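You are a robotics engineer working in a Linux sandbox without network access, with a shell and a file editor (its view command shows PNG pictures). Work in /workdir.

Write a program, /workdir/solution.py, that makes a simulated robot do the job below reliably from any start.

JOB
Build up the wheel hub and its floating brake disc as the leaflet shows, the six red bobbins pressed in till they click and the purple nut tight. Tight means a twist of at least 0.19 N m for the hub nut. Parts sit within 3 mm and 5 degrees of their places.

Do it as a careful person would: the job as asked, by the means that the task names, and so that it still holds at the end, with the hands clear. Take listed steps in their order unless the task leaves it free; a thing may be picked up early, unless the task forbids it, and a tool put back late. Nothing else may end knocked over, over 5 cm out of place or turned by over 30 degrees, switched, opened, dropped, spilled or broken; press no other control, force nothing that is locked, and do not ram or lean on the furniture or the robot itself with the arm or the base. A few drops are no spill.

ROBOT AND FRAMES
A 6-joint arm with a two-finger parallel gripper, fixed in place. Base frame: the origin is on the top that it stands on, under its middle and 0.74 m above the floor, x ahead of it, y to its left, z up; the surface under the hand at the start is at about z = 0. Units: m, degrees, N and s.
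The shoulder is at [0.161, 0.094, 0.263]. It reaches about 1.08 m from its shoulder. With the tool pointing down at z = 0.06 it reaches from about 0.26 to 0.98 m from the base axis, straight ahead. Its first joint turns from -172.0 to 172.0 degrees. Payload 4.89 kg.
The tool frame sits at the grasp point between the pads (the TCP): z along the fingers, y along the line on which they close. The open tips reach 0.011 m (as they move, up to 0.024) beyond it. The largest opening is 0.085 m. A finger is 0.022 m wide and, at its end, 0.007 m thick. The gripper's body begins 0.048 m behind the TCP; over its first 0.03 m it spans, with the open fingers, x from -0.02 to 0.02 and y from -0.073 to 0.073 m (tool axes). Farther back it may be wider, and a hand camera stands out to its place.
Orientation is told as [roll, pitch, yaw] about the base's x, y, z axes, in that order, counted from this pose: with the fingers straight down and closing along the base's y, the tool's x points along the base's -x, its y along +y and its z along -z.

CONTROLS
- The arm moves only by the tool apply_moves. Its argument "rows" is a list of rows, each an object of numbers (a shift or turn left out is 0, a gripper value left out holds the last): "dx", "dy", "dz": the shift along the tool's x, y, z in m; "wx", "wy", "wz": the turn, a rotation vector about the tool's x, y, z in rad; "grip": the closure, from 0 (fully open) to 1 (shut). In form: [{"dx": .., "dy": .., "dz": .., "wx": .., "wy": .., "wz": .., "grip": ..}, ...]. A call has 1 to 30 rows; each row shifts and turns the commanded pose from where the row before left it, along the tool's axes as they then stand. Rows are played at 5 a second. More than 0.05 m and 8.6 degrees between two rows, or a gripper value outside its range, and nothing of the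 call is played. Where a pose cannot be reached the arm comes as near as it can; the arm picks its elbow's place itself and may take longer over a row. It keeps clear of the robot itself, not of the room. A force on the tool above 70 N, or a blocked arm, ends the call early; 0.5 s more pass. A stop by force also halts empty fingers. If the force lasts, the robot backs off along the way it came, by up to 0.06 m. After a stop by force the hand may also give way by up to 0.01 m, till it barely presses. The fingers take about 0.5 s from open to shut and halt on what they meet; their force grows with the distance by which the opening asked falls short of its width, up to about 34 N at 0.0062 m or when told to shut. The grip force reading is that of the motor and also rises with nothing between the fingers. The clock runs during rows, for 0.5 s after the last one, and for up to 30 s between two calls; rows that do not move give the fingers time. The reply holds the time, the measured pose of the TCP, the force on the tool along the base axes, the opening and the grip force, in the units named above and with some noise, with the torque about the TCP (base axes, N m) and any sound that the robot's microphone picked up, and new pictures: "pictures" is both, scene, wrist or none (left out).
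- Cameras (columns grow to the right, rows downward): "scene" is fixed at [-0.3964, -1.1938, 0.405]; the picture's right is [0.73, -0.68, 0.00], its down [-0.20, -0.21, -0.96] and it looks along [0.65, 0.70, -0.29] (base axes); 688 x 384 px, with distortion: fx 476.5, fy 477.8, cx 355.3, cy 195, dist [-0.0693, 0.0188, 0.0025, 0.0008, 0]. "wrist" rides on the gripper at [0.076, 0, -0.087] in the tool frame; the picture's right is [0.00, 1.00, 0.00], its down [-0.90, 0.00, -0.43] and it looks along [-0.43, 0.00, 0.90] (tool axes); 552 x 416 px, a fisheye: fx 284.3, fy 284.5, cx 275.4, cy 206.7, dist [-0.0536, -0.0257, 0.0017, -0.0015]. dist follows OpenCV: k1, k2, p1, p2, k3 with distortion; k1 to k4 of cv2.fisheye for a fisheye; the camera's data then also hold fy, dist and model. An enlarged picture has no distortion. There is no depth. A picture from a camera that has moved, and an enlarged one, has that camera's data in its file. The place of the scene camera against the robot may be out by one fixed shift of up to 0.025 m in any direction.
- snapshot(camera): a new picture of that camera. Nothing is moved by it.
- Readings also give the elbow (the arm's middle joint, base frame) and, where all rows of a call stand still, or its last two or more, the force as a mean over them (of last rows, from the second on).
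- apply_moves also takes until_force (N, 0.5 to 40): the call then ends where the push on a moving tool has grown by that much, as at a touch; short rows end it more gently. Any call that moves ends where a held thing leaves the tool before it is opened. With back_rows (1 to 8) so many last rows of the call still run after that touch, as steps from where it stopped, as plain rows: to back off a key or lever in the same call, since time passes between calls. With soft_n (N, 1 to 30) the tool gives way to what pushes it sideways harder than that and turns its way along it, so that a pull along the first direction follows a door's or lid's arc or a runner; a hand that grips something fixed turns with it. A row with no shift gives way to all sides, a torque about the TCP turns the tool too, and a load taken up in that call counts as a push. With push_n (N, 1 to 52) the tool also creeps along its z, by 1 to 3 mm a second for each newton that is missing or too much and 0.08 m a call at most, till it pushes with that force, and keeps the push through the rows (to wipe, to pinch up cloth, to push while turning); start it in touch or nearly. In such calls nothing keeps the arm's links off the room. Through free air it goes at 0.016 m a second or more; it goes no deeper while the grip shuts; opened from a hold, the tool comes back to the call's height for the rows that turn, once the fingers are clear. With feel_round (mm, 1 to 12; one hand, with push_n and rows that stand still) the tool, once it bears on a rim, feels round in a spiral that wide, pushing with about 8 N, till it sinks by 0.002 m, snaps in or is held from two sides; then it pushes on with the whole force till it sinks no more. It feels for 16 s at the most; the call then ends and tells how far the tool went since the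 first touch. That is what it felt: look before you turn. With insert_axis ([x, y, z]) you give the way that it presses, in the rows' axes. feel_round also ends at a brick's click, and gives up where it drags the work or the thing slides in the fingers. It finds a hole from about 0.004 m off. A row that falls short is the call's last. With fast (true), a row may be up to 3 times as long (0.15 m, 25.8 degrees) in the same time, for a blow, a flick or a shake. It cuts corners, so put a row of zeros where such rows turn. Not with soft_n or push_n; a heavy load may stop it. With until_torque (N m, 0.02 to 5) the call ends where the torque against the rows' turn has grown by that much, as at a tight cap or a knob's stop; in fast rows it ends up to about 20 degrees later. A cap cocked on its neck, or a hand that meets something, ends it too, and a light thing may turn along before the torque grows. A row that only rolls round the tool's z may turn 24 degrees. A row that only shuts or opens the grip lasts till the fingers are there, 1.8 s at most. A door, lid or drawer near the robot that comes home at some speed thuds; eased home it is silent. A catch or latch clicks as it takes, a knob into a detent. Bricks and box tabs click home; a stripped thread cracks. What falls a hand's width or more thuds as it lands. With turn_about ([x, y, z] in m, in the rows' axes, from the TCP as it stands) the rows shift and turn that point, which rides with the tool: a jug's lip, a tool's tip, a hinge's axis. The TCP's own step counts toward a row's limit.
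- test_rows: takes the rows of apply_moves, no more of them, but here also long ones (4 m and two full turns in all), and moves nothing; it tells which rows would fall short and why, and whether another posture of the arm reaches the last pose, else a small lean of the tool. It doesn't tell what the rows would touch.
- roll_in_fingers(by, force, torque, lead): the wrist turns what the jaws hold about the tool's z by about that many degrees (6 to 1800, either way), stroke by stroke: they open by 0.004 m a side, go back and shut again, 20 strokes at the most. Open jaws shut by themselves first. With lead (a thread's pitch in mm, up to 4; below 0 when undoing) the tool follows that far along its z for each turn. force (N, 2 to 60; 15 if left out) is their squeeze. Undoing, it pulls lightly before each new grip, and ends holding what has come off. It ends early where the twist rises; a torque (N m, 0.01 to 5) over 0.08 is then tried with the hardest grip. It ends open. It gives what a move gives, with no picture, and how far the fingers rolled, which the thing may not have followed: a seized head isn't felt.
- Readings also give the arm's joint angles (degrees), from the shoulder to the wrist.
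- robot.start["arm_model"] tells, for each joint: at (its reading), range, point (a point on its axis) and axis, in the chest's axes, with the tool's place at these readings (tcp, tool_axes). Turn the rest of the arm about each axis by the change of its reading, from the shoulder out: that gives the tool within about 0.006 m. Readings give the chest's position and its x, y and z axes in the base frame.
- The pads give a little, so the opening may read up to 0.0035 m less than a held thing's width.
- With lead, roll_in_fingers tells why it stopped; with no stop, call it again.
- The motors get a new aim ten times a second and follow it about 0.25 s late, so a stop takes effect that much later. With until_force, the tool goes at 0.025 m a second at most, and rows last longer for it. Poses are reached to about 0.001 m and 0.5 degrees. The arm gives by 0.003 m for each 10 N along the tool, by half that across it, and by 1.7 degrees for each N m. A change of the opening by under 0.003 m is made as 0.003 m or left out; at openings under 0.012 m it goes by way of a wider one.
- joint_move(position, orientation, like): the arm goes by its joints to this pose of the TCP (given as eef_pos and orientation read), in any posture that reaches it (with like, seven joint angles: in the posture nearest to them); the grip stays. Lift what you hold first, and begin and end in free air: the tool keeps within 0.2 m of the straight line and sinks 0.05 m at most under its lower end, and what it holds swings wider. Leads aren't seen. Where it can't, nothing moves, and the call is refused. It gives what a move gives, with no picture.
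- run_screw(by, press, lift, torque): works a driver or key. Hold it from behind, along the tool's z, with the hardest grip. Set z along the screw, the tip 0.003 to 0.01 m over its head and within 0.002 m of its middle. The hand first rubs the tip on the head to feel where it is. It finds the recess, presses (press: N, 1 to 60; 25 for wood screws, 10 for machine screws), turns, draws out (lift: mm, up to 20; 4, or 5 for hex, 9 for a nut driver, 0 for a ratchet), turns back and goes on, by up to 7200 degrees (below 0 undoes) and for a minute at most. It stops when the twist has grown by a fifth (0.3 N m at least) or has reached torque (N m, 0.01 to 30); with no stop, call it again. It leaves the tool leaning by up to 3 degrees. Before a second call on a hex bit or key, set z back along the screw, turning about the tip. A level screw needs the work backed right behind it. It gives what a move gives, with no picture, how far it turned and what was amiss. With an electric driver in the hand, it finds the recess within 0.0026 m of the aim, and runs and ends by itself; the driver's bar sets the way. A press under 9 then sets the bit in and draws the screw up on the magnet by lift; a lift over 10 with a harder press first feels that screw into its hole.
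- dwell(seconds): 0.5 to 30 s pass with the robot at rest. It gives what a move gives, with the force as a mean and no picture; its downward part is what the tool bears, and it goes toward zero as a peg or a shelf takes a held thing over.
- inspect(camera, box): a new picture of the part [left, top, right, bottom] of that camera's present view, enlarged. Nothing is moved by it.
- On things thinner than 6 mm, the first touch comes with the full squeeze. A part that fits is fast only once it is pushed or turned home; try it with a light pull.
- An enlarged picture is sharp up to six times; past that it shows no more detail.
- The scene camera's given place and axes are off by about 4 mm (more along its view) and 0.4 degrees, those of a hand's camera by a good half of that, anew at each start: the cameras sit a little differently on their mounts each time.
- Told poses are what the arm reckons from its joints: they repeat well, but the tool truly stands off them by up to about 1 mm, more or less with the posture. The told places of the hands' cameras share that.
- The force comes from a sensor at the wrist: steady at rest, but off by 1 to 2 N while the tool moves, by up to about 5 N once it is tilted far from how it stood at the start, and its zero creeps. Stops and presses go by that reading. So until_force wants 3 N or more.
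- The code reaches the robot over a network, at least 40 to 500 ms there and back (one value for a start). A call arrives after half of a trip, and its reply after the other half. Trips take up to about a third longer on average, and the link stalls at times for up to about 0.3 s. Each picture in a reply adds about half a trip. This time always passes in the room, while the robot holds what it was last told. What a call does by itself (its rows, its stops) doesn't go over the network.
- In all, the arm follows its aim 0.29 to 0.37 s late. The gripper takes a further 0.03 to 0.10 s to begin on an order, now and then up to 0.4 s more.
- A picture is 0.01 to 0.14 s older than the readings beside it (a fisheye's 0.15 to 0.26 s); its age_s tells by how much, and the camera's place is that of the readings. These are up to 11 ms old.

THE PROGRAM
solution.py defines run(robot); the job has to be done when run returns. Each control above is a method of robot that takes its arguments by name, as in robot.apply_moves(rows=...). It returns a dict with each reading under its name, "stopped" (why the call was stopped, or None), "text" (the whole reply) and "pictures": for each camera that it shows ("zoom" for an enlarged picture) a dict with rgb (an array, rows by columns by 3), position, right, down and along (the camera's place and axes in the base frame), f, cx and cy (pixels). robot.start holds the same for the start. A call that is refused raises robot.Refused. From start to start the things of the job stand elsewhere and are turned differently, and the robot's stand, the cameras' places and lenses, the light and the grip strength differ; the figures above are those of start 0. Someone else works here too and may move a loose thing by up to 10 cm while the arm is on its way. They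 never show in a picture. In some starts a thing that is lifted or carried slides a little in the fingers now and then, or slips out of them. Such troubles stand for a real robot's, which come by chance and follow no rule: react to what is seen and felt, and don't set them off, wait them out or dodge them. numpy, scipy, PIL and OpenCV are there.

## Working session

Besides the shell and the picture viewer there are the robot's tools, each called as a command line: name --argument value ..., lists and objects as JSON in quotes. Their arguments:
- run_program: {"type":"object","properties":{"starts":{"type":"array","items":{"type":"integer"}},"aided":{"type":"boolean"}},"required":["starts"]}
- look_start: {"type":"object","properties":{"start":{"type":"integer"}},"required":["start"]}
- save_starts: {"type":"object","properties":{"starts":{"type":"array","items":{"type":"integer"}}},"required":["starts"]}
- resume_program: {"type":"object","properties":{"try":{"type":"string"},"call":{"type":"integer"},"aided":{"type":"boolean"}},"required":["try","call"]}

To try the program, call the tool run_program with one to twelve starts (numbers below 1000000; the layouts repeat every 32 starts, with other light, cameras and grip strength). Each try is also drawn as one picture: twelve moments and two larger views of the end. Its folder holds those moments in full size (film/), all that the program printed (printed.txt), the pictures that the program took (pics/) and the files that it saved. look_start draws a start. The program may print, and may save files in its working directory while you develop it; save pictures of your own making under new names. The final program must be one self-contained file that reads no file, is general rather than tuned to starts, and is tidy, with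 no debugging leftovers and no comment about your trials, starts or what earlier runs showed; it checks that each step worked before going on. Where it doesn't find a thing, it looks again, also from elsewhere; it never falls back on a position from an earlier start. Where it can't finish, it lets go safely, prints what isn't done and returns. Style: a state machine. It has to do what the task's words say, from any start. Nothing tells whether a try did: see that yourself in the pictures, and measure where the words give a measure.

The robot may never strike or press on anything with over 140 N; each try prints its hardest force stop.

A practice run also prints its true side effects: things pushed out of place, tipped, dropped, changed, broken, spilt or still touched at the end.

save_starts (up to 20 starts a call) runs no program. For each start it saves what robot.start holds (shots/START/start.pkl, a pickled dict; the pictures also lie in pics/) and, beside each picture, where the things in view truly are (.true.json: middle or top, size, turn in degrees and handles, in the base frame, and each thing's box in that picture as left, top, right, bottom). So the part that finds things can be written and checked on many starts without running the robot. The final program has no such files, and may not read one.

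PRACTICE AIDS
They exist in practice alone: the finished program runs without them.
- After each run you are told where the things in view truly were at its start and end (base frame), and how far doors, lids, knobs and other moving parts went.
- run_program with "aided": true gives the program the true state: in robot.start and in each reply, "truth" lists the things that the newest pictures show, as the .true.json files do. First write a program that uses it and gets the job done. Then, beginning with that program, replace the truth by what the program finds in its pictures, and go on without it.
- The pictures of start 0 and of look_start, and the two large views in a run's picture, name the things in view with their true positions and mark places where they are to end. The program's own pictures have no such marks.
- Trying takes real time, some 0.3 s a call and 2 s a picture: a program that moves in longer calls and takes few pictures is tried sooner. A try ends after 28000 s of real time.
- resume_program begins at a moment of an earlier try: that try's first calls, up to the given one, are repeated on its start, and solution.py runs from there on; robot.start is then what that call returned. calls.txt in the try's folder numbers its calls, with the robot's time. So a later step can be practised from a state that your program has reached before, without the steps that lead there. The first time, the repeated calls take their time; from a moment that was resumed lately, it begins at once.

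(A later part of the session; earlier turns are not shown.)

```bash
cd /workdir && cat my/src/d_vision.py my/src/e_find.py
```

```text
# ---------------------------------------------------------------------------------------------
# Pictures
# ---------------------------------------------------------------------------------------------


def sample(image, uv):
    """Interpolated values of an image at an array of pixel places."""
    flat = uv.reshape(-1, 2).astype(np.float32)
    grid = np.resize(flat, (-(-len(flat) // 1024), 1024, 2))
    values = cv2.remap(image, grid, None, cv2.INTER_LINEAR, borderMode=cv2.BORDER_REPLICATE)
    return values.reshape(-1, *image.shape[2:])[:len(flat)].reshape(uv.shape[:-1] + image.shape[2:])


def in_sight(eye, points, solids):
    steps = np.geomspace(1.2 * MM, 0.16, 26)[:, None, None]
    return distance_to_any(solids, points + steps * unit(eye - points), 1 * MM).min(0) > -0.25 * MM


class View:
    """A picture with its camera. mount, a shift and a turn in the tool's axes, corrects the hand's camera."""

    def __init__(self, picture, tool=None, opening=WIDE_OPEN, mount=None):
        self.rgb, self.mount, self.tool, self.opening = picture["rgb"], mount, tool, opening
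        self.told = Pose(picture["position"], np.array([picture["right"], picture["down"], picture["along"]]).T)
        self.focal = np.array([picture["f"], picture.get("fy", picture["f"])])
        self.centre = np.array([picture["cx"], picture["cy"]])
        self.model, self.dist = picture.get("model"), picture.get("dist")

    @property
    def camera(self):
        if self.tool is None:
            return self.told
        shift, spin = self.mount.reshape(2, 3) @ self.tool.R.T
        return Pose(self.told.p + shift, cv2.Rodrigues(spin)[0] @ self.told.R)

    def project(self, points):
        q = self.camera.inverse()(points)
        xy = q[..., :2] / np.maximum(q[..., 2:], 1e-3)
        r2 = (xy ** 2).sum(-1, keepdims=True)
        if self.model == "fisheye":
            r = np.sqrt(r2) + 1e-12
            a = np.arctan(r)
            xy = xy * a / r * np.polyval([*self.dist[::-1], 1], np.minimum(a, 1.2) ** 2)
        elif self.model:
            xy = xy * np.polyval([self.dist[1], self.dist[0], 1], np.minimum(r2, 1))
        return xy * self.focal + self.centre

    def rays(self, uv):
        xy = ((np.atleast_2d(uv) - self.centre) / self.focal)[None]
        if self.model:
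            undistort = cv2.fisheye.undistortPoints if self.model == "fisheye" else cv2.undistortPoints
            xy = undistort(xy, np.eye(3), np.array(self.dist, float)).reshape(1, -1, 2)
        return unit(np.c_[xy[0], np.ones(xy.shape[1])]) @ self.camera.R.T

    def on_level(self, uv, z):
        """Where the rays through these pixels meet the level z."""
        eye, rays = self.camera.p, self.rays(uv)
        return eye + rays * (z - eye[2]) / np.minimum(rays[:, 2:], -1e-3)

    def pixels_per_metre(self, point):
        return self.focal[0] / np.linalg.norm(point - self.camera.p)

    def cover(self, solids, grow=0):
        """The mask of the pixels that these solids take up."""
        mask = np.zeros(self.rgb.shape[:2], np.uint8)
        to_camera = self.camera.inverse()
        for solid in solids:
            points = solid.skin(max(solid.reach / 3, 3 * MM))
            points = points[unit(to_camera(points))[:, 2] > 0.3]
            if len(points) > 2:
                hull = cv2.convexHull(np.clip(self.project(points), -4000, 4000).round().astype(np.int32))
                cv2.fillConvexPoly(mask, hull, 1)
        return cv2.dilate(mask, np.ones((2 * grow + 1,) * 2, np.uint8)) > 0

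    @cached_property
    def usable(self):
        """1 where the picture shows the room, 0 at its rim and on the hand."""
        mask = np.zeros(self.rgb.shape[:2], bool)
        mask[3:-3, 3:-3] = True
        if self.model == "fisheye":
            v, u = np.indices(mask.shape)
            mask &= np.hypot(u - self.centre[0], v - self.centre[1]) < 0.97 * self.centre[0]
        if self.tool is not None:
            tips, rest = hand_solids(round(self.opening / MM))
            ahead = [solid for solid in tips + rest if solid.low[0] < 0.02]
            mask &= ~self.cover(placed(ahead, self.tool), grow=3)
        return mask.astype(np.float32)

    @cached_property
    def tones(self):
        """The picture with its dark tones lifted, for finding edges."""
        return cv2.GaussianBlur(16 * np.sqrt(self.rgb.astype(np.float32) + 4), (0, 0), 0.9)

    @cached_property
    def colours(self):
        """Per pixel the logs of red / green, of blue / green and of the brightness."""
        log = np.log(cv2.GaussianBlur(self.rgb.astype(np.float32), (0, 0), 0.8) + 6)
        return np.dstack([log[..., 0] - log[..., 1], log[..., 2] - log[..., 1], log.mean(2)])

    @cached_property
    def hues(self):
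        """The colours against that of the table top, which takes out the light and the colour cast."""
        pixels = self.colours[::3, ::3].reshape(-1, 3)
        table = np.array([0.26, -0.33, 4.7])
        for width in (0.2, 0.1, 0.07):
            alike = (np.linalg.norm(pixels[:, :2] - table[:2], axis=1) < width) & (pixels[:, 2] > 3.6)
            if alike.mean() > 0.03:
                table = np.median(pixels[alike], axis=0)
        return (self.colours - table).astype(np.float32)

    def sees(self, points, solids=()):
        """Which points lie in the picture with nothing in front of them."""
        seen = sample(self.usable, self.project(points)) > 0.99
        return seen & in_sight(self.camera.p, points, solids) if solids else seen

    def normals(self, outline):
        """The pixel places of an outline, and the directions across it in the picture."""
        uv = self.project(outline[:, :3])
        along = unit(self.project(outline[:, :3] + 1e-4 * outline[:, 3:]) - uv)
        return uv, along[:, ::-1] * [1, -1]

    def edge_strength(self, uv, across, blur):
        """From 0 to 1, how clearly an edge runs through each place, square to the given direction."""
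        soft = cv2.GaussianBlur(self.tones, (0, 0), blur)
        gx, gy = (sample(cv2.Sobel(soft, -1, *order) * (blur + 1) / 8, uv) for order in ((1, 0), (0, 1)))
        nx, ny = across[..., :1], across[..., 1:]
        step = np.linalg.norm(gx * nx + gy * ny, axis=-1) - np.linalg.norm(gy * nx - gx * ny, axis=-1)
        return np.tanh(step / 16)

    def nearest_edges(self, uv, across, window):
        """The offsets, in pixels, to the best edge within a window, and whether there is one."""
        steps = np.arange(-window - 1, window + 1.25, 0.5)
        profile = sample(self.tones, uv[:, None] + steps[:, None] * across[:, None])
        slope, steps = np.linalg.norm(profile[:, 2:] - profile[:, :-2], axis=2), steps[1:-1]
        before, here, after = slope[:, :-2], slope[:, 1:-1], slope[:, 2:]
        merit = here * (here >= before) * (here >= after) * np.exp(-0.5 * (steps[1:-1] / window) ** 2)
        best = np.arange(len(uv)), merit.argmax(1)
        a, b, c = before[best], here[best], after[best]
        return steps[1:-1][best[1]] + 0.25 * (a - c) / np.minimum(a - 2 * b + c, -1e-6), merit[best] > 3.5


# ---------------------------------------------------------------------------------------------
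# Fitting shapes to pictures
# ---------------------------------------------------------------------------------------------

ON_A_LEVEL = np.array([50 * MM, 50 * MM, 0, 0, 0, 30])      # how far x, y, z and three turns may be off
ANY_WAY = np.array([50 * MM, 50 * MM, 20 * MM, 15, 15, 30])
MOUNT_PLAY = np.array([2 * MM] * 3 + [np.radians(0.25)] * 3)


def nudged(pose, change):
    return Pose(pose.p + change[:3], cv2.Rodrigues(np.radians(change[3:]))[0] @ pose.R)


def outline_scores(views, outline, poses, blur, solids=()):
    """For each pose, how well the outline lies on edges."""
    total, count = np.zeros(len(poses)), np.zeros(len(poses))
    for view in views:
        edges = np.vstack([moved_outline(outline, pose) for pose in poses])
        uv, across = view.normals(edges)
        seen = view.sees(edges[:, :3], solids).reshape(len(poses), -1)
        strength = view.edge_strength(uv, across, max(0.6, blur * view.pixels_per_metre(poses[0].p)))
        total += (strength.reshape(seen.shape) * seen).sum(1)
        count += seen.sum(1)
    return total / np.maximum(count, 0.5 * count.max() + 1)


def search_shape(views, shape, pose, span, solids=(), any_turn=True):
    """The pose within span of the given one, along its own plane, whose outline lies best on edges."""
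    def best(outline, poses, blur):
        shown = np.any([v.sees(pose(outline[:, :3]), placed(shape.solids, pose) + list(solids)) for v in views], axis=0)
        return poses[np.argmax(outline_scores(views, outline[shown], poses, blur))] if shown.sum() > 8 else pose

    outline = shape.round_edges if any_turn and shape.round_edges is not None else shape.outline
    while span > 1.2 * MM:
        steps = np.linspace(-span, span, 17)
        pose = best(outline, [pose @ Pose((x, y, 0)) for x in steps for y in steps], span / 12)
        span /= 5
    if any_turn and shape.period:
        turns = np.arange(0, shape.period, np.degrees(0.8 * MM / shape.radius)) - shape.period / 2
        pose = best(shape.other_edges, [pose.spun(a) for a in turns], 0.6 * MM)
    return pose


def fit_shape(views, shape, pose, play, solids=(), windows=(2.5, 1.5, 0.9, 0.6), mount=None):
    """Draws an outline onto the edges in the views. Gives its pose and the share of it that is met.

    If the views' common mount is given, that is adjusted too.
    """
    spread = np.r_[play, MOUNT_PLAY * (mount is not None)]
    free, values, share = spread > 0, np.zeros(12), 0.0

    def apply(x):
        values[free] = x * spread[free]
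        if mount is not None:
            mount[:] = values[6:]
        return nudged(pose, values[:6])

    def misses(x):
        now = apply(x)
        gaps = [((view.project(now(points)) - target) * across).sum(1) / unit_px for view, points, target, across, unit_px in pairs]
        return np.concatenate(gaps + [0.5 * x])

    x = np.zeros(free.sum())
    for window in windows:
        now, pairs, seen_count = apply(x), [], 0
        edges = moved_outline(shape.outline, now)
        for view in views:
            scale = view.pixels_per_metre(now.p) * MM
            uv, across = view.normals(edges)
            offset, found = view.nearest_edges(uv, across, max(2.0, window * scale))
            seen = view.sees(edges[:, :3], placed(shape.solids, now) + list(solids))
            seen_count += seen.sum()
            use = seen & found
            pairs.append((view, shape.outline[use, :3], (uv + offset[:, None] * across)[use], across[use],
                          max(0.6, window * scale / 3)))
        if sum(len(pair[1]) for pair in pairs) < 12:
            return pose, 0.0
        x = least_squares(misses, x, loss="cauchy", max_nfev=12, x_scale="jac").x
        share = (np.abs(misses(x)[:-len(x)]) < 1.5).sum() / max(seen_count, 0.3 * len(shape.outline))
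    return apply(x), share


COMPASS = circle(1 / MM, 0, count=72)[:, :2]


def red_border(view, near, within):
    """The pixel places round the red patch that lies nearest to a point, and that patch's middle."""
    red = (view.colours[..., 0] > 0.68) & (view.colours[..., 0] + 0.6 * view.colours[..., 1] > 0.6)
    red = cv2.morphologyEx(red.astype(np.uint8), cv2.MORPH_OPEN, np.ones((5, 5)))
    scale, centre = view.pixels_per_metre(near), view.project(near)
    patches = [c for c in cv2.findContours(red, cv2.RETR_EXTERNAL, cv2.CHAIN_APPROX_NONE)[0]
               if cv2.contourArea(c) > (7 * MM * scale) ** 2]
    patch = max(patches, key=lambda c: cv2.pointPolygonTest(c, tuple(centre), True), default=None)
    if patch is None or cv2.pointPolygonTest(patch, tuple(centre), True) < -within * scale:
        return None
    border = patch[::max(1, len(patch) // 90), 0].astype(float)
    return border[sample(view.usable, border) > 0.99], border.mean(0)


def fit_bobbin(views, borders, pose, play):
    """Draws a bobbin's silhouette onto red borders. Gives its pose and the share of them that is met."""
    free = np.r_[play[:5], 0] > 0
    frame = Pose(pose(BOBBIN_HEAD), swing(Z, pose.axis))

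    def apply(x):
        change = np.zeros(6)
        change[free] = x * play[free]
        return Pose(frame.p + change[:3], frame.R @ cv2.Rodrigues(np.radians(change[3:]))[0]) @ Pose(-BOBBIN_HEAD)

    def misses(x):
        now, gaps = apply(x), []
        for view, border in zip(views, borders):
            extents = [(view.project(now(rims)) @ COMPASS.T).max(0) for rims in BOBBIN_RIMS]
            outside = np.min([(border @ COMPASS.T - extent).max(1) for extent in extents], axis=0) + 0.5
            gaps.append(outside / view.pixels_per_metre(now.p) / (0.3 * MM))
        return np.concatenate(gaps + [x])

    x = np.zeros(free.sum())
    for width in (6, 1):
        x = least_squares(misses, x, loss="cauchy", f_scale=width, max_nfev=25, x_scale="jac").x
    gaps = misses(x)[:-len(x)]
    return apply(x), np.exp(-0.25 * gaps ** 2).sum() / max(len(gaps), 30 * len(views))


def triangulate(views, pixels):
    rays = [view.rays(uv)[0] for view, uv in zip(views, pixels)]
    across = [np.eye(3) - np.outer(ray, ray) for ray in rays]
    return np.linalg.solve(sum(across), sum(a @ view.camera.p for a, view in zip(across, views)))


def recognise_bobbin(views, near, level):
    """The pose of a bobbin that may stand or lie any way round, and how well it fits."""
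    patches = [red_border(view, near, 15 * MM) for view in views]
    if any(patch is None for patch in patches):
        return Pose(near), 0.0
    borders, middles = zip(*patches)
    middle = triangulate(views, middles)
    fits = []
    for axis in [Z, -Z] + [bearing_to(a) for a in range(0, 360, 60)]:
        pose, share = fit_bobbin(views, borders, Pose(middle, swing(Z, axis)) @ Pose(-13 * MM * Z), ANY_WAY * [1, 1, 1, 2, 2, 0])
        if pose(BOBBIN.skin)[:, 2].min() > level - 3.5 * MM:
            fits.append((pose, share))
    pose, share = max(fits, key=lambda fit: fit[1], default=(Pose(near), 0.0))
    if not 12 < pose.tilt < 168:
        plumb = Pose(pose(BOBBIN_HEAD), swing(Z, np.sign(pose.axis[2]) * Z)) @ Pose(-BOBBIN_HEAD)
        return fit_bobbin(views, borders, plumb, ANY_WAY * [1, 1, 1, 0, 0, 0])
    return pose, share


def recognise(views, shape, near, level, solids):
    """The pose of a part, from close views of the place where it is thought to be, and how well it fits."""
    if shape is BOBBIN:
        return recognise_bobbin(views, near(13 * MM * Z), level)
    return fit_shape(views, shape, search_shape(views, shape, near, 12 * MM, solids), ANY_WAY, solids)


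def refit(views, shape, pose, play, solids=()):
    """Corrects a pose that is known to a few mm."""
    if shape is not BOBBIN:
        return fit_shape(views, shape, pose, play, solids, windows=(4, 2.5, 1.5, 0.9, 0.6))
    patch = red_border(views[0], pose(BOBBIN_HEAD), 4 * MM)
    return fit_bobbin(views[:1], patch[:1], pose, play) if patch and len(patch[0]) > 12 else (pose, 0.0)


# ---------------------------------------------------------------------------------------------
# Finding things on the table
# ---------------------------------------------------------------------------------------------


def ramp(value, start, end):
    return np.clip((value - start) / (end - start), 0, 1)


# By kind: how well hues (red, blue, brightness) match it, the radii in mm between which it shows
# that colour, and the least score that counts as a find.
LOOKS = {
    HUB: (lambda r, b, v: ramp(r, -0.08, -0.18) * ramp(b, 0.1, 0.22), 0, 68, 0.45),
    DISC: (lambda r, b, v: ramp(r, -0.05, -0.14) * ramp(b, 0.08, 0.18) * ramp(v, -0.9, -0.6), 76, 98, 0.4),
    CARRIER: (lambda r, b, v: ramp(b, -0.2, -0.45) * ramp(r, 0.4, 0.25), 22, 50, 0.45),
    TOOTHED_RING: (lambda r, b, v: ramp(v, -0.3, -0.7) * ramp(r, 0.3, 0.15) * ramp(b, 0.45, 0.3), 18, 28, 0.45),
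    BEARING: (lambda r, b, v: ramp(r + b, 0.08, 0.25) * ramp(b, 0.45, 0.3) * ramp(r, 0.65, 0.5), 19, 26, 0.25),
    SPACER: (lambda r, b, v: ramp(b + 0.6 * r, 0.15, 0.35) * ramp(r, 0.02, -0.08), 16, 23, 0.2),
    NUT: (lambda r, b, v: ramp(b, 0.25, 0.5) * ramp(r, -0.04, 0.05), 16, 25, 0.3),
    BOBBIN: (lambda r, b, v: ramp(r, 0.3, 0.6), 0, 7, 0.3),
}


class TableMap:
    """Views put together as seen from straight above, on a level a little over the table top."""
    STEP = 2 * MM

    def __init__(self, views, centre, z, hidden_by=(), half=0.76):
        steps = np.arange(-half, half, self.STEP)
        self.points = np.dstack([*np.meshgrid(centre[0] + steps, centre[1] + steps), np.full((len(steps),) * 2, z)])
        total, weights = 0, 1e-12
        for view in views:
            uv, to_eye = view.project(self.points), view.camera.p - self.points
            free = sample(view.usable * ~view.cover(hidden_by, grow=1), uv) > 0.99
            weight = free * (to_eye[..., 2] / np.linalg.norm(to_eye, axis=2) ** 3) ** 3
            total, weights = total + sample(view.hues, uv) * weight[..., None], weights + weight
        self.hues, self.seen = (total / weights[..., None]).astype(np.float32), weights > 0.05

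    def table_edge(self):
        """The corners of the table top, as far as it shows."""
        bare = self.seen & (np.abs(self.hues) < [0.1, 0.1, 0.8]).all(2)
        _, labels, stats, _ = cv2.connectedComponentsWithStats(
            cv2.morphologyEx(bare.astype(np.uint8), cv2.MORPH_OPEN, np.ones((13, 13))))
        return cv2.convexHull(self.points[labels == 1 + np.argmax(stats[1:, cv2.CC_STAT_AREA])][:, :2].astype(np.float32))

    def ring_mean(self, values, inner, outer):
        """The mean over a ring round each place, and the share of that ring that was seen."""
        n = int(outer * MM / self.STEP) + 1
        r = np.hypot(*np.mgrid[-n:n + 1, -n:n + 1]) * self.STEP / MM
        ring = ((r >= inner) & (r <= outer)).astype(np.float32)
        seen = self.seen.astype(np.float32)
        share = cv2.filter2D(seen, -1, ring / ring.sum())
        return cv2.filter2D(values * seen, -1, ring / ring.sum()) / np.maximum(share, 0.3), share

    def find(self, shape, most, allowed=lambda place: True):
        """The places, best first, where something has the colour and size of this kind."""
        colour, inner, outer, least = LOOKS[shape]
        match = colour(*self.hues.transpose(2, 0, 1)).astype(np.float32)
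        score, share = self.ring_mean(match, inner, outer)
        edge = shape.radius / MM * (1.4 if shape is HUB else 1) + 6
        score -= self.ring_mean(match, edge, edge + 8)[0]
        if inner:
            score -= 0.7 * self.ring_mean(match, 0, 0.6 * inner)[0]
        score[share < 0.3] = 0
        finds = []
        while len(finds) < most and score.max() > least:
            row, column = np.unravel_index(score.argmax(), score.shape)
            place = self.points[row, column] * [1, 1, 0]
            if allowed(place):
                finds.append(place)
            cv2.circle(score, (int(column), int(row)), int(1.8 * shape.radius / self.STEP), 0, -1)
        return finds


def best_turn(views, shape, pose, turns, solids=(), blur=2 * MM):
    poses = [pose.spun(a) for a in turns]
    return poses[np.argmax(outline_scores(views, shape.other_edges, poses, blur, solids))]


def spot_carrier(view):
    """Roughly where the gold carrier lies, as the fixed camera shows it, or None."""
    gold = (view.hues[..., 1] < -0.4) & (np.abs(view.hues[..., 0]) < 0.25)
    count, _, stats, middles = cv2.connectedComponentsWithStats(gold.astype(np.uint8))
    return view.on_level(middles[1 + np.argmax(stats[1:, cv2.CC_STAT_AREA])], 0)[0] if count > 1 else None


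def find_hub(views, near):
    """The rough pose of the hub jig, or None."""
    offsets = sorted(itertools.product((0, -18 * MM, 18 * MM), repeat=2), key=np.linalg.norm)
    for place, (x, y) in itertools.product(TableMap(views, near, 15 * MM, STAND, half=0.45).find(HUB, 3), offsets):
        pose = search_shape(views, HUB, flat_pose(place + [x, y, 0]), 12 * MM)
        pose = best_turn(views, HUB, pose, np.arange(0, 360, 1.5), placed(HUB.solids[:2], pose), blur=1.2 * MM)
        pose, share = fit_shape(views, HUB, pose, ON_A_LEVEL, windows=(5, 3, 2))
        if share > 0.57:
            return pose
    return None


def find_furniture(views, shape, near, solids=()):
    """The pose of a large, straight-edged thing that stands near a place, and how well it fits."""
    tries = [search_shape(views, shape, near.spun(a), span, solids, any_turn=False) for a in (-6, 0, 6) for span in (0.05, 0.13)]
    return max((fit_shape(views, shape, pose, ON_A_LEVEL, solids, windows=(9, 5, 3)) for pose in tries), key=lambda fit: fit[1])


def find_disc_rest(views, disc):
    on_table = flat_pose(disc.p - 22 * MM * Z)
    pose = best_turn(views, DISC_REST, on_table, np.arange(0, 180, 2), placed(DISC.solids, disc))
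    return fit_shape(views, DISC_REST, pose, ON_A_LEVEL, placed(DISC.solids, disc), windows=(6, 4, 2))


def find_loose_parts(views, bench, wanted):
    """The kinds and poses of loose parts, on the table or on the hub; wanted tells how many of each to look for."""
    screens = STAND + placed(LEAFLET.solids, bench.furniture[LEAFLET]) + placed(HUB.solids[:1], bench.hub)
    low, middle, high = (TableMap(views, bench.hub.p, bench.level + z * MM, screens) for z in (10, 26, 52))
    if bench.edge is None:
        bench.edge = low.table_edge()
    covered = max([HUB.solids[1].half[0]] + [part.shape.radius for part in bench.fitted()])
    solids, finds = bench.solids(), []
    for shape, count in wanted.items():
        def on_table(place):
            return bench.from_edge(place) > 0 and bench.from_hub(place) > (covered if shape is BOBBIN else 0.05)

        def on_hub(place):
            return bench.from_hub(place) < covered and all(level_distance(place, b.pose.p) > 0.012 for b in bench.fitted(shape))

        places = [(place, 22 * MM if shape is DISC else 0) for place in (middle if shape is DISC else low).find(shape, count + 2, on_table)]
        places += [(place, 41 * MM) for place in high.find(shape, count, on_hub)]
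        poses = []
        for place, z in places:
            pose, share = flat_pose(place + (bench.level + z) * Z), 1
            if shape is not BOBBIN:
                pose, share = fit_shape(views, shape, search_shape(views, shape, pose, 8 * MM, solids), ON_A_LEVEL, solids, windows=(3, 2))
            if len(poses) < count and all(level_distance(pose.p, other.p) > 1.7 * shape.radius for other in poses) and share > 0.4:
                poses.append(pose)
        finds += [(shape, pose) for pose in poses]
    return finds
```

```bash
cd /workdir && cat my/src/g_plan.py my/src/h_arm.py
```

```text
# ---------------------------------------------------------------------------------------------
# What stands where, and planning round it
# ---------------------------------------------------------------------------------------------

HOVER = 0.04                # the hand takes its last look this far short of a grasp
LEAST_ROOM = 1.2 * MM       # between the hand and anything that it is not to touch
TRAVEL_ROOM = 14 * MM
TRAVEL_HEIGHT = 0.035       # of the lowest point that moves across the table
DISC_SAG = 3.7              # of the disc when it is held by its rim


@dataclass(eq=False)
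class Part:
    shape: Shape
    pose: Pose
    examined: bool = False
    fitted: bool = False

    @property
    def solids(self):
        any_way_round = self.shape is BOBBIN and not self.examined
        return placed([tube(0, 14, (0, 30))] if any_way_round else self.shape.solids, self.pose)

    @property
    def middle(self):
        return self.pose(Z * self.shape.height / 2)


@dataclass
class Bench:
    """What is known to stand on the table."""
    hub: Pose
    furniture: dict = field(default_factory=dict)
    parts: list = field(default_factory=list)
    edge: np.ndarray = None

    @property
    def level(self):
        return self.hub.p[2]

    def solids(self, *without):
        solids = STAND + placed(HUB.solids + STUDS.solids + [WALL], self.hub)
        for shape, pose in self.furniture.items():
            solids += placed(shape.solids, pose)
        return solids + [solid for part in self.parts if part not in without for solid in part.solids]

    def loose(self, shape=None):
        return [part for part in self.parts if not part.fitted and shape in (None, part.shape)]

    def fitted(self, shape=None):
        return [part for part in self.parts if part.fitted and shape in (None, part.shape)]

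    def from_hub(self, point):
        return level_distance(point, self.hub.p)

    def from_edge(self, point):
        return cv2.pointPolygonTest(self.edge, (float(point[0]), float(point[1])), True)

    def crowds_hub(self, part):
        """Whether a part lies where the fitted disc would keep the hand from it."""
        return self.from_hub(part.middle) < DISC.radius + max(part.shape.radius, 0.024) + 0.012

    def seats(self, shape):
        """The poses in which a part of this kind counts as fitted next."""
        if shape is CARRIER:
            return [self.hub.shifted(36 * MM * Z).spun(a) for a in (30, 150, 270)]
        if shape is DISC:
            return [flat_pose(self.hub.p + 41 * MM * Z, self.fitted(CARRIER)[0].pose.yaw + a) for a in range(0, 360, 60)]
        if shape is BOBBIN:
            disc = self.fitted(DISC)[0].pose
            holes = [disc(HOLE_CIRCLE * bearing_to(a)) - 6 * MM * Z for a in range(0, 360, 60)]
            places = [hole for hole in holes if all(level_distance(hole, b.pose.p) > 0.02 for b in self.fitted(BOBBIN))]
        else:
            stack = sum(part.shape.height for part in self.fitted() if part.shape not in (DISC, BOBBIN))
            places = [self.hub.p + (36 * MM + stack) * Z]
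        return [flat_pose(place, a) for place in places for a in range(0, 360, 15)]

    def is_seated(self, part):
        """Whether a part sits in its place; a bobbin may still want its press, the nut its turns."""
        proud, tilt = {BOBBIN: (3.5 * MM, 10), NUT: (9 * MM, 6)}.get(part.shape, (1.5 * MM, 2.5))
        yaw = {CARRIER: 2.5, DISC: 0.7}.get(part.shape, 360)
        return part.pose.tilt < tilt and any(
            level_distance(part.pose.p, seat.p) < 2 * MM and -2 * MM < part.pose.p[2] - seat.p[2] < proud
            and abs(wrap(part.pose.yaw - seat.yaw)) < yaw for seat in self.seats(part.shape))

    def free_spots(self, part, count=5):
        """Places on the table, nearest first, with room for a part and for the fingers round it."""
        steps = np.arange(-0.6, 0.6, 0.02)
        spots = np.array([self.hub((x, y, 0)) for x in steps for y in steps])
        room = np.min([distance_to_any(self.solids(part), spots + z * Z, 0.2) for z in (0.01, 0.06)], axis=0)
        radius = max(part.shape.radius, 0.02)
        cost = np.linalg.norm(spots - part.middle, axis=1) + 8 * np.maximum(0, radius + 0.06 - room)
        good = (room > radius + 0.025) & (np.linalg.norm(spots - self.hub.p, axis=1) > radius + 0.15)
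        chosen, whole = [part.middle], Room(self, part)
        for spot in spots[good][np.argsort(cost[good])]:
            above = [Pose(spot + z * Z, tool_axes(heading(spot))) for z in (0.03, 0.15)]
            if (self.from_edge(spot) > radius + 0.07 and all(math.dist(spot, other) > 0.05 for other in chosen)
                    and all(posture(tool).strain < 0.25 and whole.for_hand(tool, WIDE_OPEN) > 0.01 for tool in above[::-1])):
                chosen.append(spot)
                if len(chosen) > count:
                    break
        return chosen[1:]

    def lift_over(self, pose):
        """How far a part has to rise from a pose to be free to travel."""
        round_spindle = self.from_hub(pose.p) < 0.045 and pose.p[2] > self.level + 0.03
        return self.level + SPINDLE_TOP + 10 * MM - pose.p[2] if round_spindle else HOVER - 10 * MM


@dataclass
class Load:
    """A part in the hand; grip is its pose in the tool's frame."""
    part: Part
    grip: Pose

    def tool_for(self, pose):
        return pose @ self.grip.inverse()


@dataclass
class Berth:
    """A tool pose with room for the fingers to open, and the way in or out."""
    tool: Pose
    opening: float
    back: np.ndarray
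    cost: float

    @property
    def hover(self):
        return self.tool.shifted(self.back)


class Room:
    """The free space on a bench, with some of its parts left out."""

    def __init__(self, bench, *without):
        self.bench, self.level, self.solids = bench, bench.level, bench.solids(*without)

    def for_hand(self, tool, opening):
        """The least gap round the hand and the arm; negative if they cannot be there."""
        stance = posture(tool)
        tips, rest, extra = hand_skin(round(opening / MM))
        tips, rest, balls = tool(tips), tool(rest), stance.balls
        if stance.strain >= 1 or tips[:, 2].min() < self.level + 0.6 * MM:
            return -1.0
        gaps = [np.minimum(distance_to_any(self.solids, points, enough), points[:, 2] - self.level) - size
                for points, size, enough in ((rest, extra, 0.025), (balls[:, :3], balls[:, 3], 0.09))]
        return min(distance_to_any(self.solids, tips, 0.02).min(), *(gap.min() for gap in gaps))

    def for_load(self, tool, load):
        return distance_to_any(self.solids, (tool @ load.grip)(load.part.shape.skin), 0.02).min() if load else 1.0

    def berth(self, tool, width, backs):
        """The best way for the fingers to come to something of this width or to leave it, or None."""
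        shut, best = self.for_hand(tool, width), None
        if shut < LEAST_ROOM:
            return None
        for (rank, back), gap in itertools.product(enumerate(backs), (7 * MM, 4.5 * MM, 2.5 * MM)):
            room = shut
            for share in np.linspace(0, 1, 2 + int(np.linalg.norm(back) / 0.015)):
                if room >= LEAST_ROOM:
                    room = min(room, self.for_hand(tool.shifted(share * back), width + 2 * gap))
            cost = 3 * max(0, 7 - min(room, gap) / MM) + max(0, 7 - gap / MM) + 2 * rank
            if room >= LEAST_ROOM and (best is None or cost < best.cost):
                best = Berth(tool, width + 2 * gap, back, cost)
            if best and best.opening > width + 2 * min(gap, room) - MM:
                break
        return best

    def way_out(self, tool, load):
        """The tool poses that lift a part clear, sliding it first if something overhangs it, or None."""
        pose, width = load.part.pose, load.part.shape.width
        least = min(2.5 * MM, distance_to_any(self.solids, pose(load.part.shape.skin)).min() - 0.7 * MM)
        lift, eased = self.bench.lift_over(pose) * Z, load.tool_for(pose.shifted(4.5 * MM * Z))
        slides = [far * MM * bearing_to(a) for far in (15, 30, 50, 80) for a in range(0, 360, 30)]
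        for slide in [0 * Z] + slides:
            path = [eased, eased.shifted(slide), eased.shifted(slide + lift)]
            poses = traced(path, 5 * MM, 5)[::-1]
            if (self.for_load(path[-1], load) > 3 * MM and all(self.for_load(p, load) >= least for p in poses)
                    and all(self.for_hand(p, width) >= LEAST_ROOM / 2 for p in poses[::2])):
                return [tool] + (path if slide.any() else path[::2])
        return None

    def routes(self, start, end, opening, load=None):
        """Clear paths from one tool pose to another, the lowest and shortest first."""
        def gap(tool):
            return min(self.for_hand(tool, opening), self.for_load(tool, load))

        def clear(tool):
            """Room is to grow with the distance from either end."""
            return gap(tool) >= min(TRAVEL_ROOM, *(room - 1 * MM + 0.15 * tool.distance_to(at) for at, room in ends))

        def raised(tool, height):
            points = [tool(hand_skin(round(opening / MM))[0])] + ([(tool @ load.grip)(load.part.shape.skin)] if load else [])
            return tool.shifted(max(0, self.level + height - np.vstack(points)[:, 2].min()) * Z)

        ends = [(start, max(gap(start), -2 * MM)), (end, max(gap(end), 0))]
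        outward = unit(((start.p + end.p) / 2 - BASE_AXIS) * [1, 1, 0])
        detours = [0 * Z] + [far * (turn(Z, a) @ outward) for far in (0.1, 0.2) for a in (0, 90, 180, 270)]
        # An option has a height, a detour and a manner: both ends rise to the height, or only the far or the near one.
        options = itertools.product([0, 0.02, 0.04, 0.065, 0.095, 0.14, 0.2, 0.28], detours, (0.5, 0, 1))
        for rise, detour, manner in sorted(options, key=lambda o: o[0] + np.linalg.norm(o[1]) + 0.06 * (o[2] != 0.5)):
            a, b = raised(start, TRAVEL_HEIGHT + rise * (manner > 0)), raised(end, TRAVEL_HEIGHT + rise * (manner < 1))
            via = raised(Pose((a.p + b.p) / 2 + detour, glide(a, b, [manner])[0].R), TRAVEL_HEIGHT + rise)
            path = ([start] + [a] * (a.distance_to(start) > MM) + [via] * bool(detour.any() or manner != 0.5)
                    + [b] * (b.distance_to(end) > MM) + [end])
            if all(posture(tool).strain < 1 for tool in path[1:]):
                if all(map(clear, traced(path, 0.06, 35)[1:])) and all(map(clear, traced(path, 12 * MM, 7)[1:])):
                    yield path

    def viewpoints(self, here, target, radius, distance, slants, taken=()):
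        """Tool poses, best first, that show a place from a side unlike those of the poses already taken."""
        marks = target + 4 * MM * Z + circle(radius / MM, 0, count=8)[:, :3]
        here_yaw, options = posture(here).yaw, []
        for yaw, (rank, slant), farther in itertools.product(range(0, 360, 15), enumerate(slants), (0, 0.05, 0.11)):
            axes = tool_axes(yaw, CAMERA_SLANT - slant)
            eye = target + (distance + farther) * (turn(Z, yaw) @ turn(Y, -slant) @ Z)
            tool = Pose(eye - axes @ CAMERA_PLACE, axes)
            stance = posture(tool)
            if stance.strain < 0.9:
                alike = sum(max(0, 75 - abs(wrap(yaw - other.yaw))) for other in taken)
                cost = 2 * alike + 15 * rank + 400 * farther + 40 * stance.strain + 0.12 * abs(stance.yaw - here_yaw)
                options.append((cost, eye, tool))

        def judged(cost, eye, tool):
            if self.for_hand(tool, WIDE_OPEN) < TRAVEL_ROOM or self.for_hand(tool, 0) < 5 * MM or tool.p[2] < self.level + 0.06:
                return None
            return cost + 150 * (1 - in_sight(eye, marks, self.solids).mean()), tool

        return best_first(options, judged, 60)


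def best_first(options, judged, patience):
    """Goes through (cost, ...) options lazily, weighing a few at a time.

    judged gives an option's full cost and what to yield for it, or nothing to rule it out.
    """
    waiting, order = [], itertools.count()
    for option in sorted(options, key=lambda option: option[0]):
        while waiting and (waiting[0][0] <= option[0] or len(waiting) >= patience):
            yield heapq.heappop(waiting)[2]
        verdict = judged(*option)
        if verdict:
            heapq.heappush(waiting, (verdict[0], next(order), verdict[1]))
    while waiting:
        yield heapq.heappop(waiting)[2]


def lean_of(tool):
    return angle_between(tool.axis, -Z)


def grip_frames(part):
    """Frames on a part: the fingertips reach down to the origin and close along the y axis."""
    pose, shape = part.pose, part.shape
    if shape is DISC:
        pinch = Pose((0, 87 * MM, shape.tip_level))
        return [(pose.spun(a) @ pinch).spun(flip) for a in range(0, 360, 60) for flip in (0, 180)]
    if pose.tilt < 40:
        return [(pose @ Pose(shape.tip_level * Z)).spun(a) for a in range(0, 360, 15)]
    if shape is not BOBBIN:
        return []
    if pose.tilt > 140:
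        return [Pose(pose(18.3 * MM * Z), swing(Z, -pose.axis)).spun(a) for a in range(0, 360, 15)]
    return [flat_pose(pose(BOBBIN_HEAD) - depth * MM * Z, heading(pose.axis) + flip) for depth in (6.8, 4.5) for flip in (0, 180)]


def grasp_tool(frame, lean, width, cornered=0.27):
    """The tool pose for a grip frame. A leaning hand takes the part near the low corner of its pads."""
    along_pad = np.clip(cornered * lean, -8, 8) * MM
    axes = tool_axes(0, lean)
    raised = (PAD_HALF_WIDTH - abs(along_pad)) * abs(np.sin(np.radians(lean)))
    return frame @ Pose(raised * Z - axes @ [-along_pad, 0, tip_reach(width)], axes)


def load_of(part, tool):
    """How a part will sit in the hand once it is lifted."""
    pose = part.pose
    if part.shape is DISC:
        pinch = tool(8 * MM * Z)
        sag = Pose(pinch, turn(unit(np.cross(Z, pose.p - pinch)), DISC_SAG))
        pose = sag @ pose.shifted(-pinch)
    return Load(part, tool.inverse() @ pose)


def resting_poses(load, tool, spots, righting):
    """Poses in which to set a part down. To right a bobbin that is on its head, it is toppled first."""
    pose = tool @ load.grip
    toppling = righting and pose.tilt > 140
    axes = (turn(tool.R[:, 1], 72) if toppling else swing(pose.axis, Z) if righting else np.eye(3)) @ pose.R
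    lift = -(load.part.shape.skin @ axes[2]).min() + (3.5 * MM if toppling else 0)
    return [Pose(spot + lift * Z, turn(Z, a) @ axes) for spot in spots for a in range(0, 360, 20)]


def placings(room, load, here, goals, most_lean, patience):
    """The goals, best first, at which the hand has room to let go, each with its berth."""
    def judged(cost, goal, tool):
        backs = [room.bench.lift_over(goal) * Z]
        berth = room.berth(tool, load.part.shape.width, backs)
        return berth and (cost + berth.cost, (goal, berth))

    options, here_yaw = [], posture(here).yaw
    for goal in goals:
        tool = load.tool_for(goal)
        stance = posture(tool) if lean_of(tool) <= most_lean else None
        if stance and stance.strain < 0.9:
            cost = 20 * stance.strain + 0.03 * abs(stance.yaw - here_yaw) + 30 * here.distance_to(tool)
            options.append((cost, goal, tool))
    return best_first(options, judged, patience)


@dataclass
class Errand:
    """A part that is to be fitted, or else set down at one of some spots."""
    part: Part
    spots: list = None
    righting: bool = True

    def placings(self, room, load, tool, patience=30):
        if self.spots is not None:
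            return placings(room, load, tool, resting_poses(load, tool, self.spots, self.righting), 66, patience)
        most_lean = 42 if self.part.shape is DISC else 13
        return placings(room, load, tool, room.bench.seats(self.part.shape), most_lean, patience)

    def grasps(self, room, here):
        """The berths, best first, from which the part can be lifted and brought to a goal."""
        part, here_yaw = self.part, posture(here).yaw
        turning = self.righting and part.pose.tilt > 40
        if turning:
            leans = [(lean, cornered) for lean in (-8, -15, -28, -35, -45, 45) for cornered in (0.1, 0.17)]
        else:
            leans = [(lean, 0.27) for lean in range(-40, 61, 10)]
        options = []
        for frame, (lean, cornered) in itertools.product(grip_frames(part), leans):
            tool = grasp_tool(frame, lean, part.shape.width, cornered)
            stance = posture(tool)
            if stance.strain < 0.9:
                options.append((abs(lean) * (0.2 if turning else 1) + 20 * stance.strain + 0.02 * abs(stance.yaw - here_yaw), tool))

        def judged(cost, tool):
            load = load_of(part, tool)
            berth = room.berth(tool, part.shape.width, [-HOVER * tool.axis, HOVER * Z][:1 + (lean_of(tool) > 5)])
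            placing = berth and next(self.placings(room, load, tool, 1), None)
            path = placing and room.way_out(tool, load)
            return path and (cost + berth.cost + 200 * level_distance(path[1].p, path[-1].p), berth)

        return best_first(options, judged, 12)


# ---------------------------------------------------------------------------------------------
# Guarded motion
# ---------------------------------------------------------------------------------------------

ROWS_PER_CALL = 30
REST_ROWS = 3
STIFFNESS = 2700            # N/m, of the arm along its tool


class Hitch(Exception):
    """A step did not go as it should, so what is known has to be checked again."""


def rows_through(start, poses):
    rows = []
    for before, after in zip([start] + poses, poses):
        step = np.r_[(after.p - before.p) @ before.R, before.rotation_to(after)]
        rows.append(dict(zip(("dx", "dy", "dz", "wx", "wy", "wz"), step.round(7).tolist())))
    return rows


class Arm:
    """The robot with what it last told. tool is the measured pose, aim the commanded one."""

    def __init__(self, robot):
        self.robot, self.mount, self.load, self.heard = robot, np.zeros(6), None, ""
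        self.note(robot.start)
        self.aim = self.tool
        self.first_view = self.view(robot.start["pictures"]["wrist"])

    def note(self, reply):
        """Takes in a reply. Gives why its call was stopped, or None."""
        axes = Rotation.from_euler("xyz", reply["orientation"], degrees=True).as_matrix() @ FINGERS_DOWN
        self.tool, self.opening = Pose(reply["eef_pos"], axes), reply["opening"]
        self.force = np.array(reply.get("mean force", reply["contact_force"]))
        self.heard += "".join(line for line in reply["text"].splitlines() if line.startswith("heard"))
        return reply["stopped"]

    def view(self, picture):
        return View(picture, self.tool, max(self.opening, 0), self.mount)

    def wide_look(self):
        return self.view(self.robot.snapshot(camera="wrist")["pictures"]["wrist"])

    def close_look(self, points):
        """An enlarged picture that takes in these points."""
        uv = self.first_view.project((self.first_view.tool @ self.tool.inverse())(points))
        half = np.clip(np.ptp(uv, axis=0).max() / 2 + 4, 46, 135)
        centre = np.clip((uv.min(0) + uv.max(0)) / 2, half + 1, np.array(self.first_view.rgb.shape[1::-1]) - half - 1)
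        corners = np.r_[centre - half, centre + half].round().astype(int).tolist()
        return self.view(self.robot.inspect(camera="wrist", box=corners)["pictures"]["zoom"])

    def play(self, poses, **options):
        """Goes through poses, one to a row. Gives why it was stopped early, or None."""
        for first in range(0, len(poses), ROWS_PER_CALL):
            batch = poses[first:first + ROWS_PER_CALL]
            stopped = self.note(self.robot.apply_moves(rows=rows_through(self.aim, batch), **options))
            self.aim = batch[-1]
            if stopped:
                on_line = "row's line" in stopped and self.aim.angle_to(self.tool) < 2
                self.aim = Pose(self.tool.p, self.aim.R) if on_line else self.tool
                if self.load and "left the tool" in stopped:
                    self.lose_load()
                return stopped
        return None

    def lose_load(self):
        load, part, self.load = self.load, self.load.part, None
        part.pose, part.examined = self.tool @ load.grip, False
        raise Hitch(f"the {part.shape.name} slipped out of the fingers")

    def set_opening(self, opening):
        if abs(opening - self.opening) > 2 * MM or self.load:
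            self.note(self.robot.apply_moves(rows=[{"grip": closure(opening)}]))

    def reaches(self, path):
        rows = rows_through(self.aim, traced([self.aim] + path, 1, 50)[1:])
        return len(rows) <= ROWS_PER_CALL and "fall short" not in self.robot.test_rows(rows=rows)["text"]

    def travel(self, path):
        """Goes through free air, easing in and out of each leg of a path."""
        shift, degrees = (0.03, 5.5) if not self.load else (0.014, 3.5) if self.load.part.shape is DISC else (0.022, 5)
        batches = [[]]
        for start, end in zip([self.aim] + path, path):
            count = steps_between(start, end, shift, degrees) + 1
            t = np.arange(1, count + 1) / count
            leg = glide(start, end, t * t * (3 - 2 * t)) + [end] * (REST_ROWS if end is path[-1] else 1)
            if len(batches[-1]) + len(leg) > ROWS_PER_CALL:
                batches.append([])
            batches[-1] += leg
        for batch in filter(None, batches):
            stopped = self.play(batch)
            if stopped or self.tool.distance_to(self.aim) > 12 * MM or self.tool.angle_to(self.aim) > 4:
                self.aim = self.tool
                raise Hitch(f"the arm did not get through ({stopped or 'it fell short'})")
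        if self.tool.distance_to(self.aim) > 2 * MM:
            self.aim = self.tool
            self.play([self.aim.toward(path[-1], 0.5)] + [path[-1]] * REST_ROWS)

    def align(self, target, point, degrees=2.0):
        """Takes up the arm's play, so that a point of the tool comes where a target pose has it."""
        for attempt in range(4):
            turning = attempt < 2 and self.tool.angle_to(target) > degrees
            miss = target(point) - self.tool(point)
            if not turning and np.linalg.norm(miss) < 0.25 * MM:
                return
            axes = target.R @ self.tool.R.T @ self.aim.R if turning else self.aim.R
            aim = Pose(self.aim(point) + miss - axes @ point, axes)
            self.play(traced([self.aim, aim], 8 * MM, 3)[1:] + [aim] * (REST_ROWS - 1))

    def feel(self, step, force, pace=4 * MM):
        """Moves straight, unless it meets this force. Gives whether it did."""
        count = min(math.ceil(np.linalg.norm(step) / pace) + 1, ROWS_PER_CALL - REST_ROWS)
        poses = [self.aim.shifted(step * k / count) for k in range(1, count + 1)]
        return self.play(poses + poses[-1:] * (REST_ROWS - 1), until_force=force) is not None

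    def feel_to(self, target, point, force, pace=4 * MM):
        return self.feel(target(point) - self.tool(point), force, pace)
```

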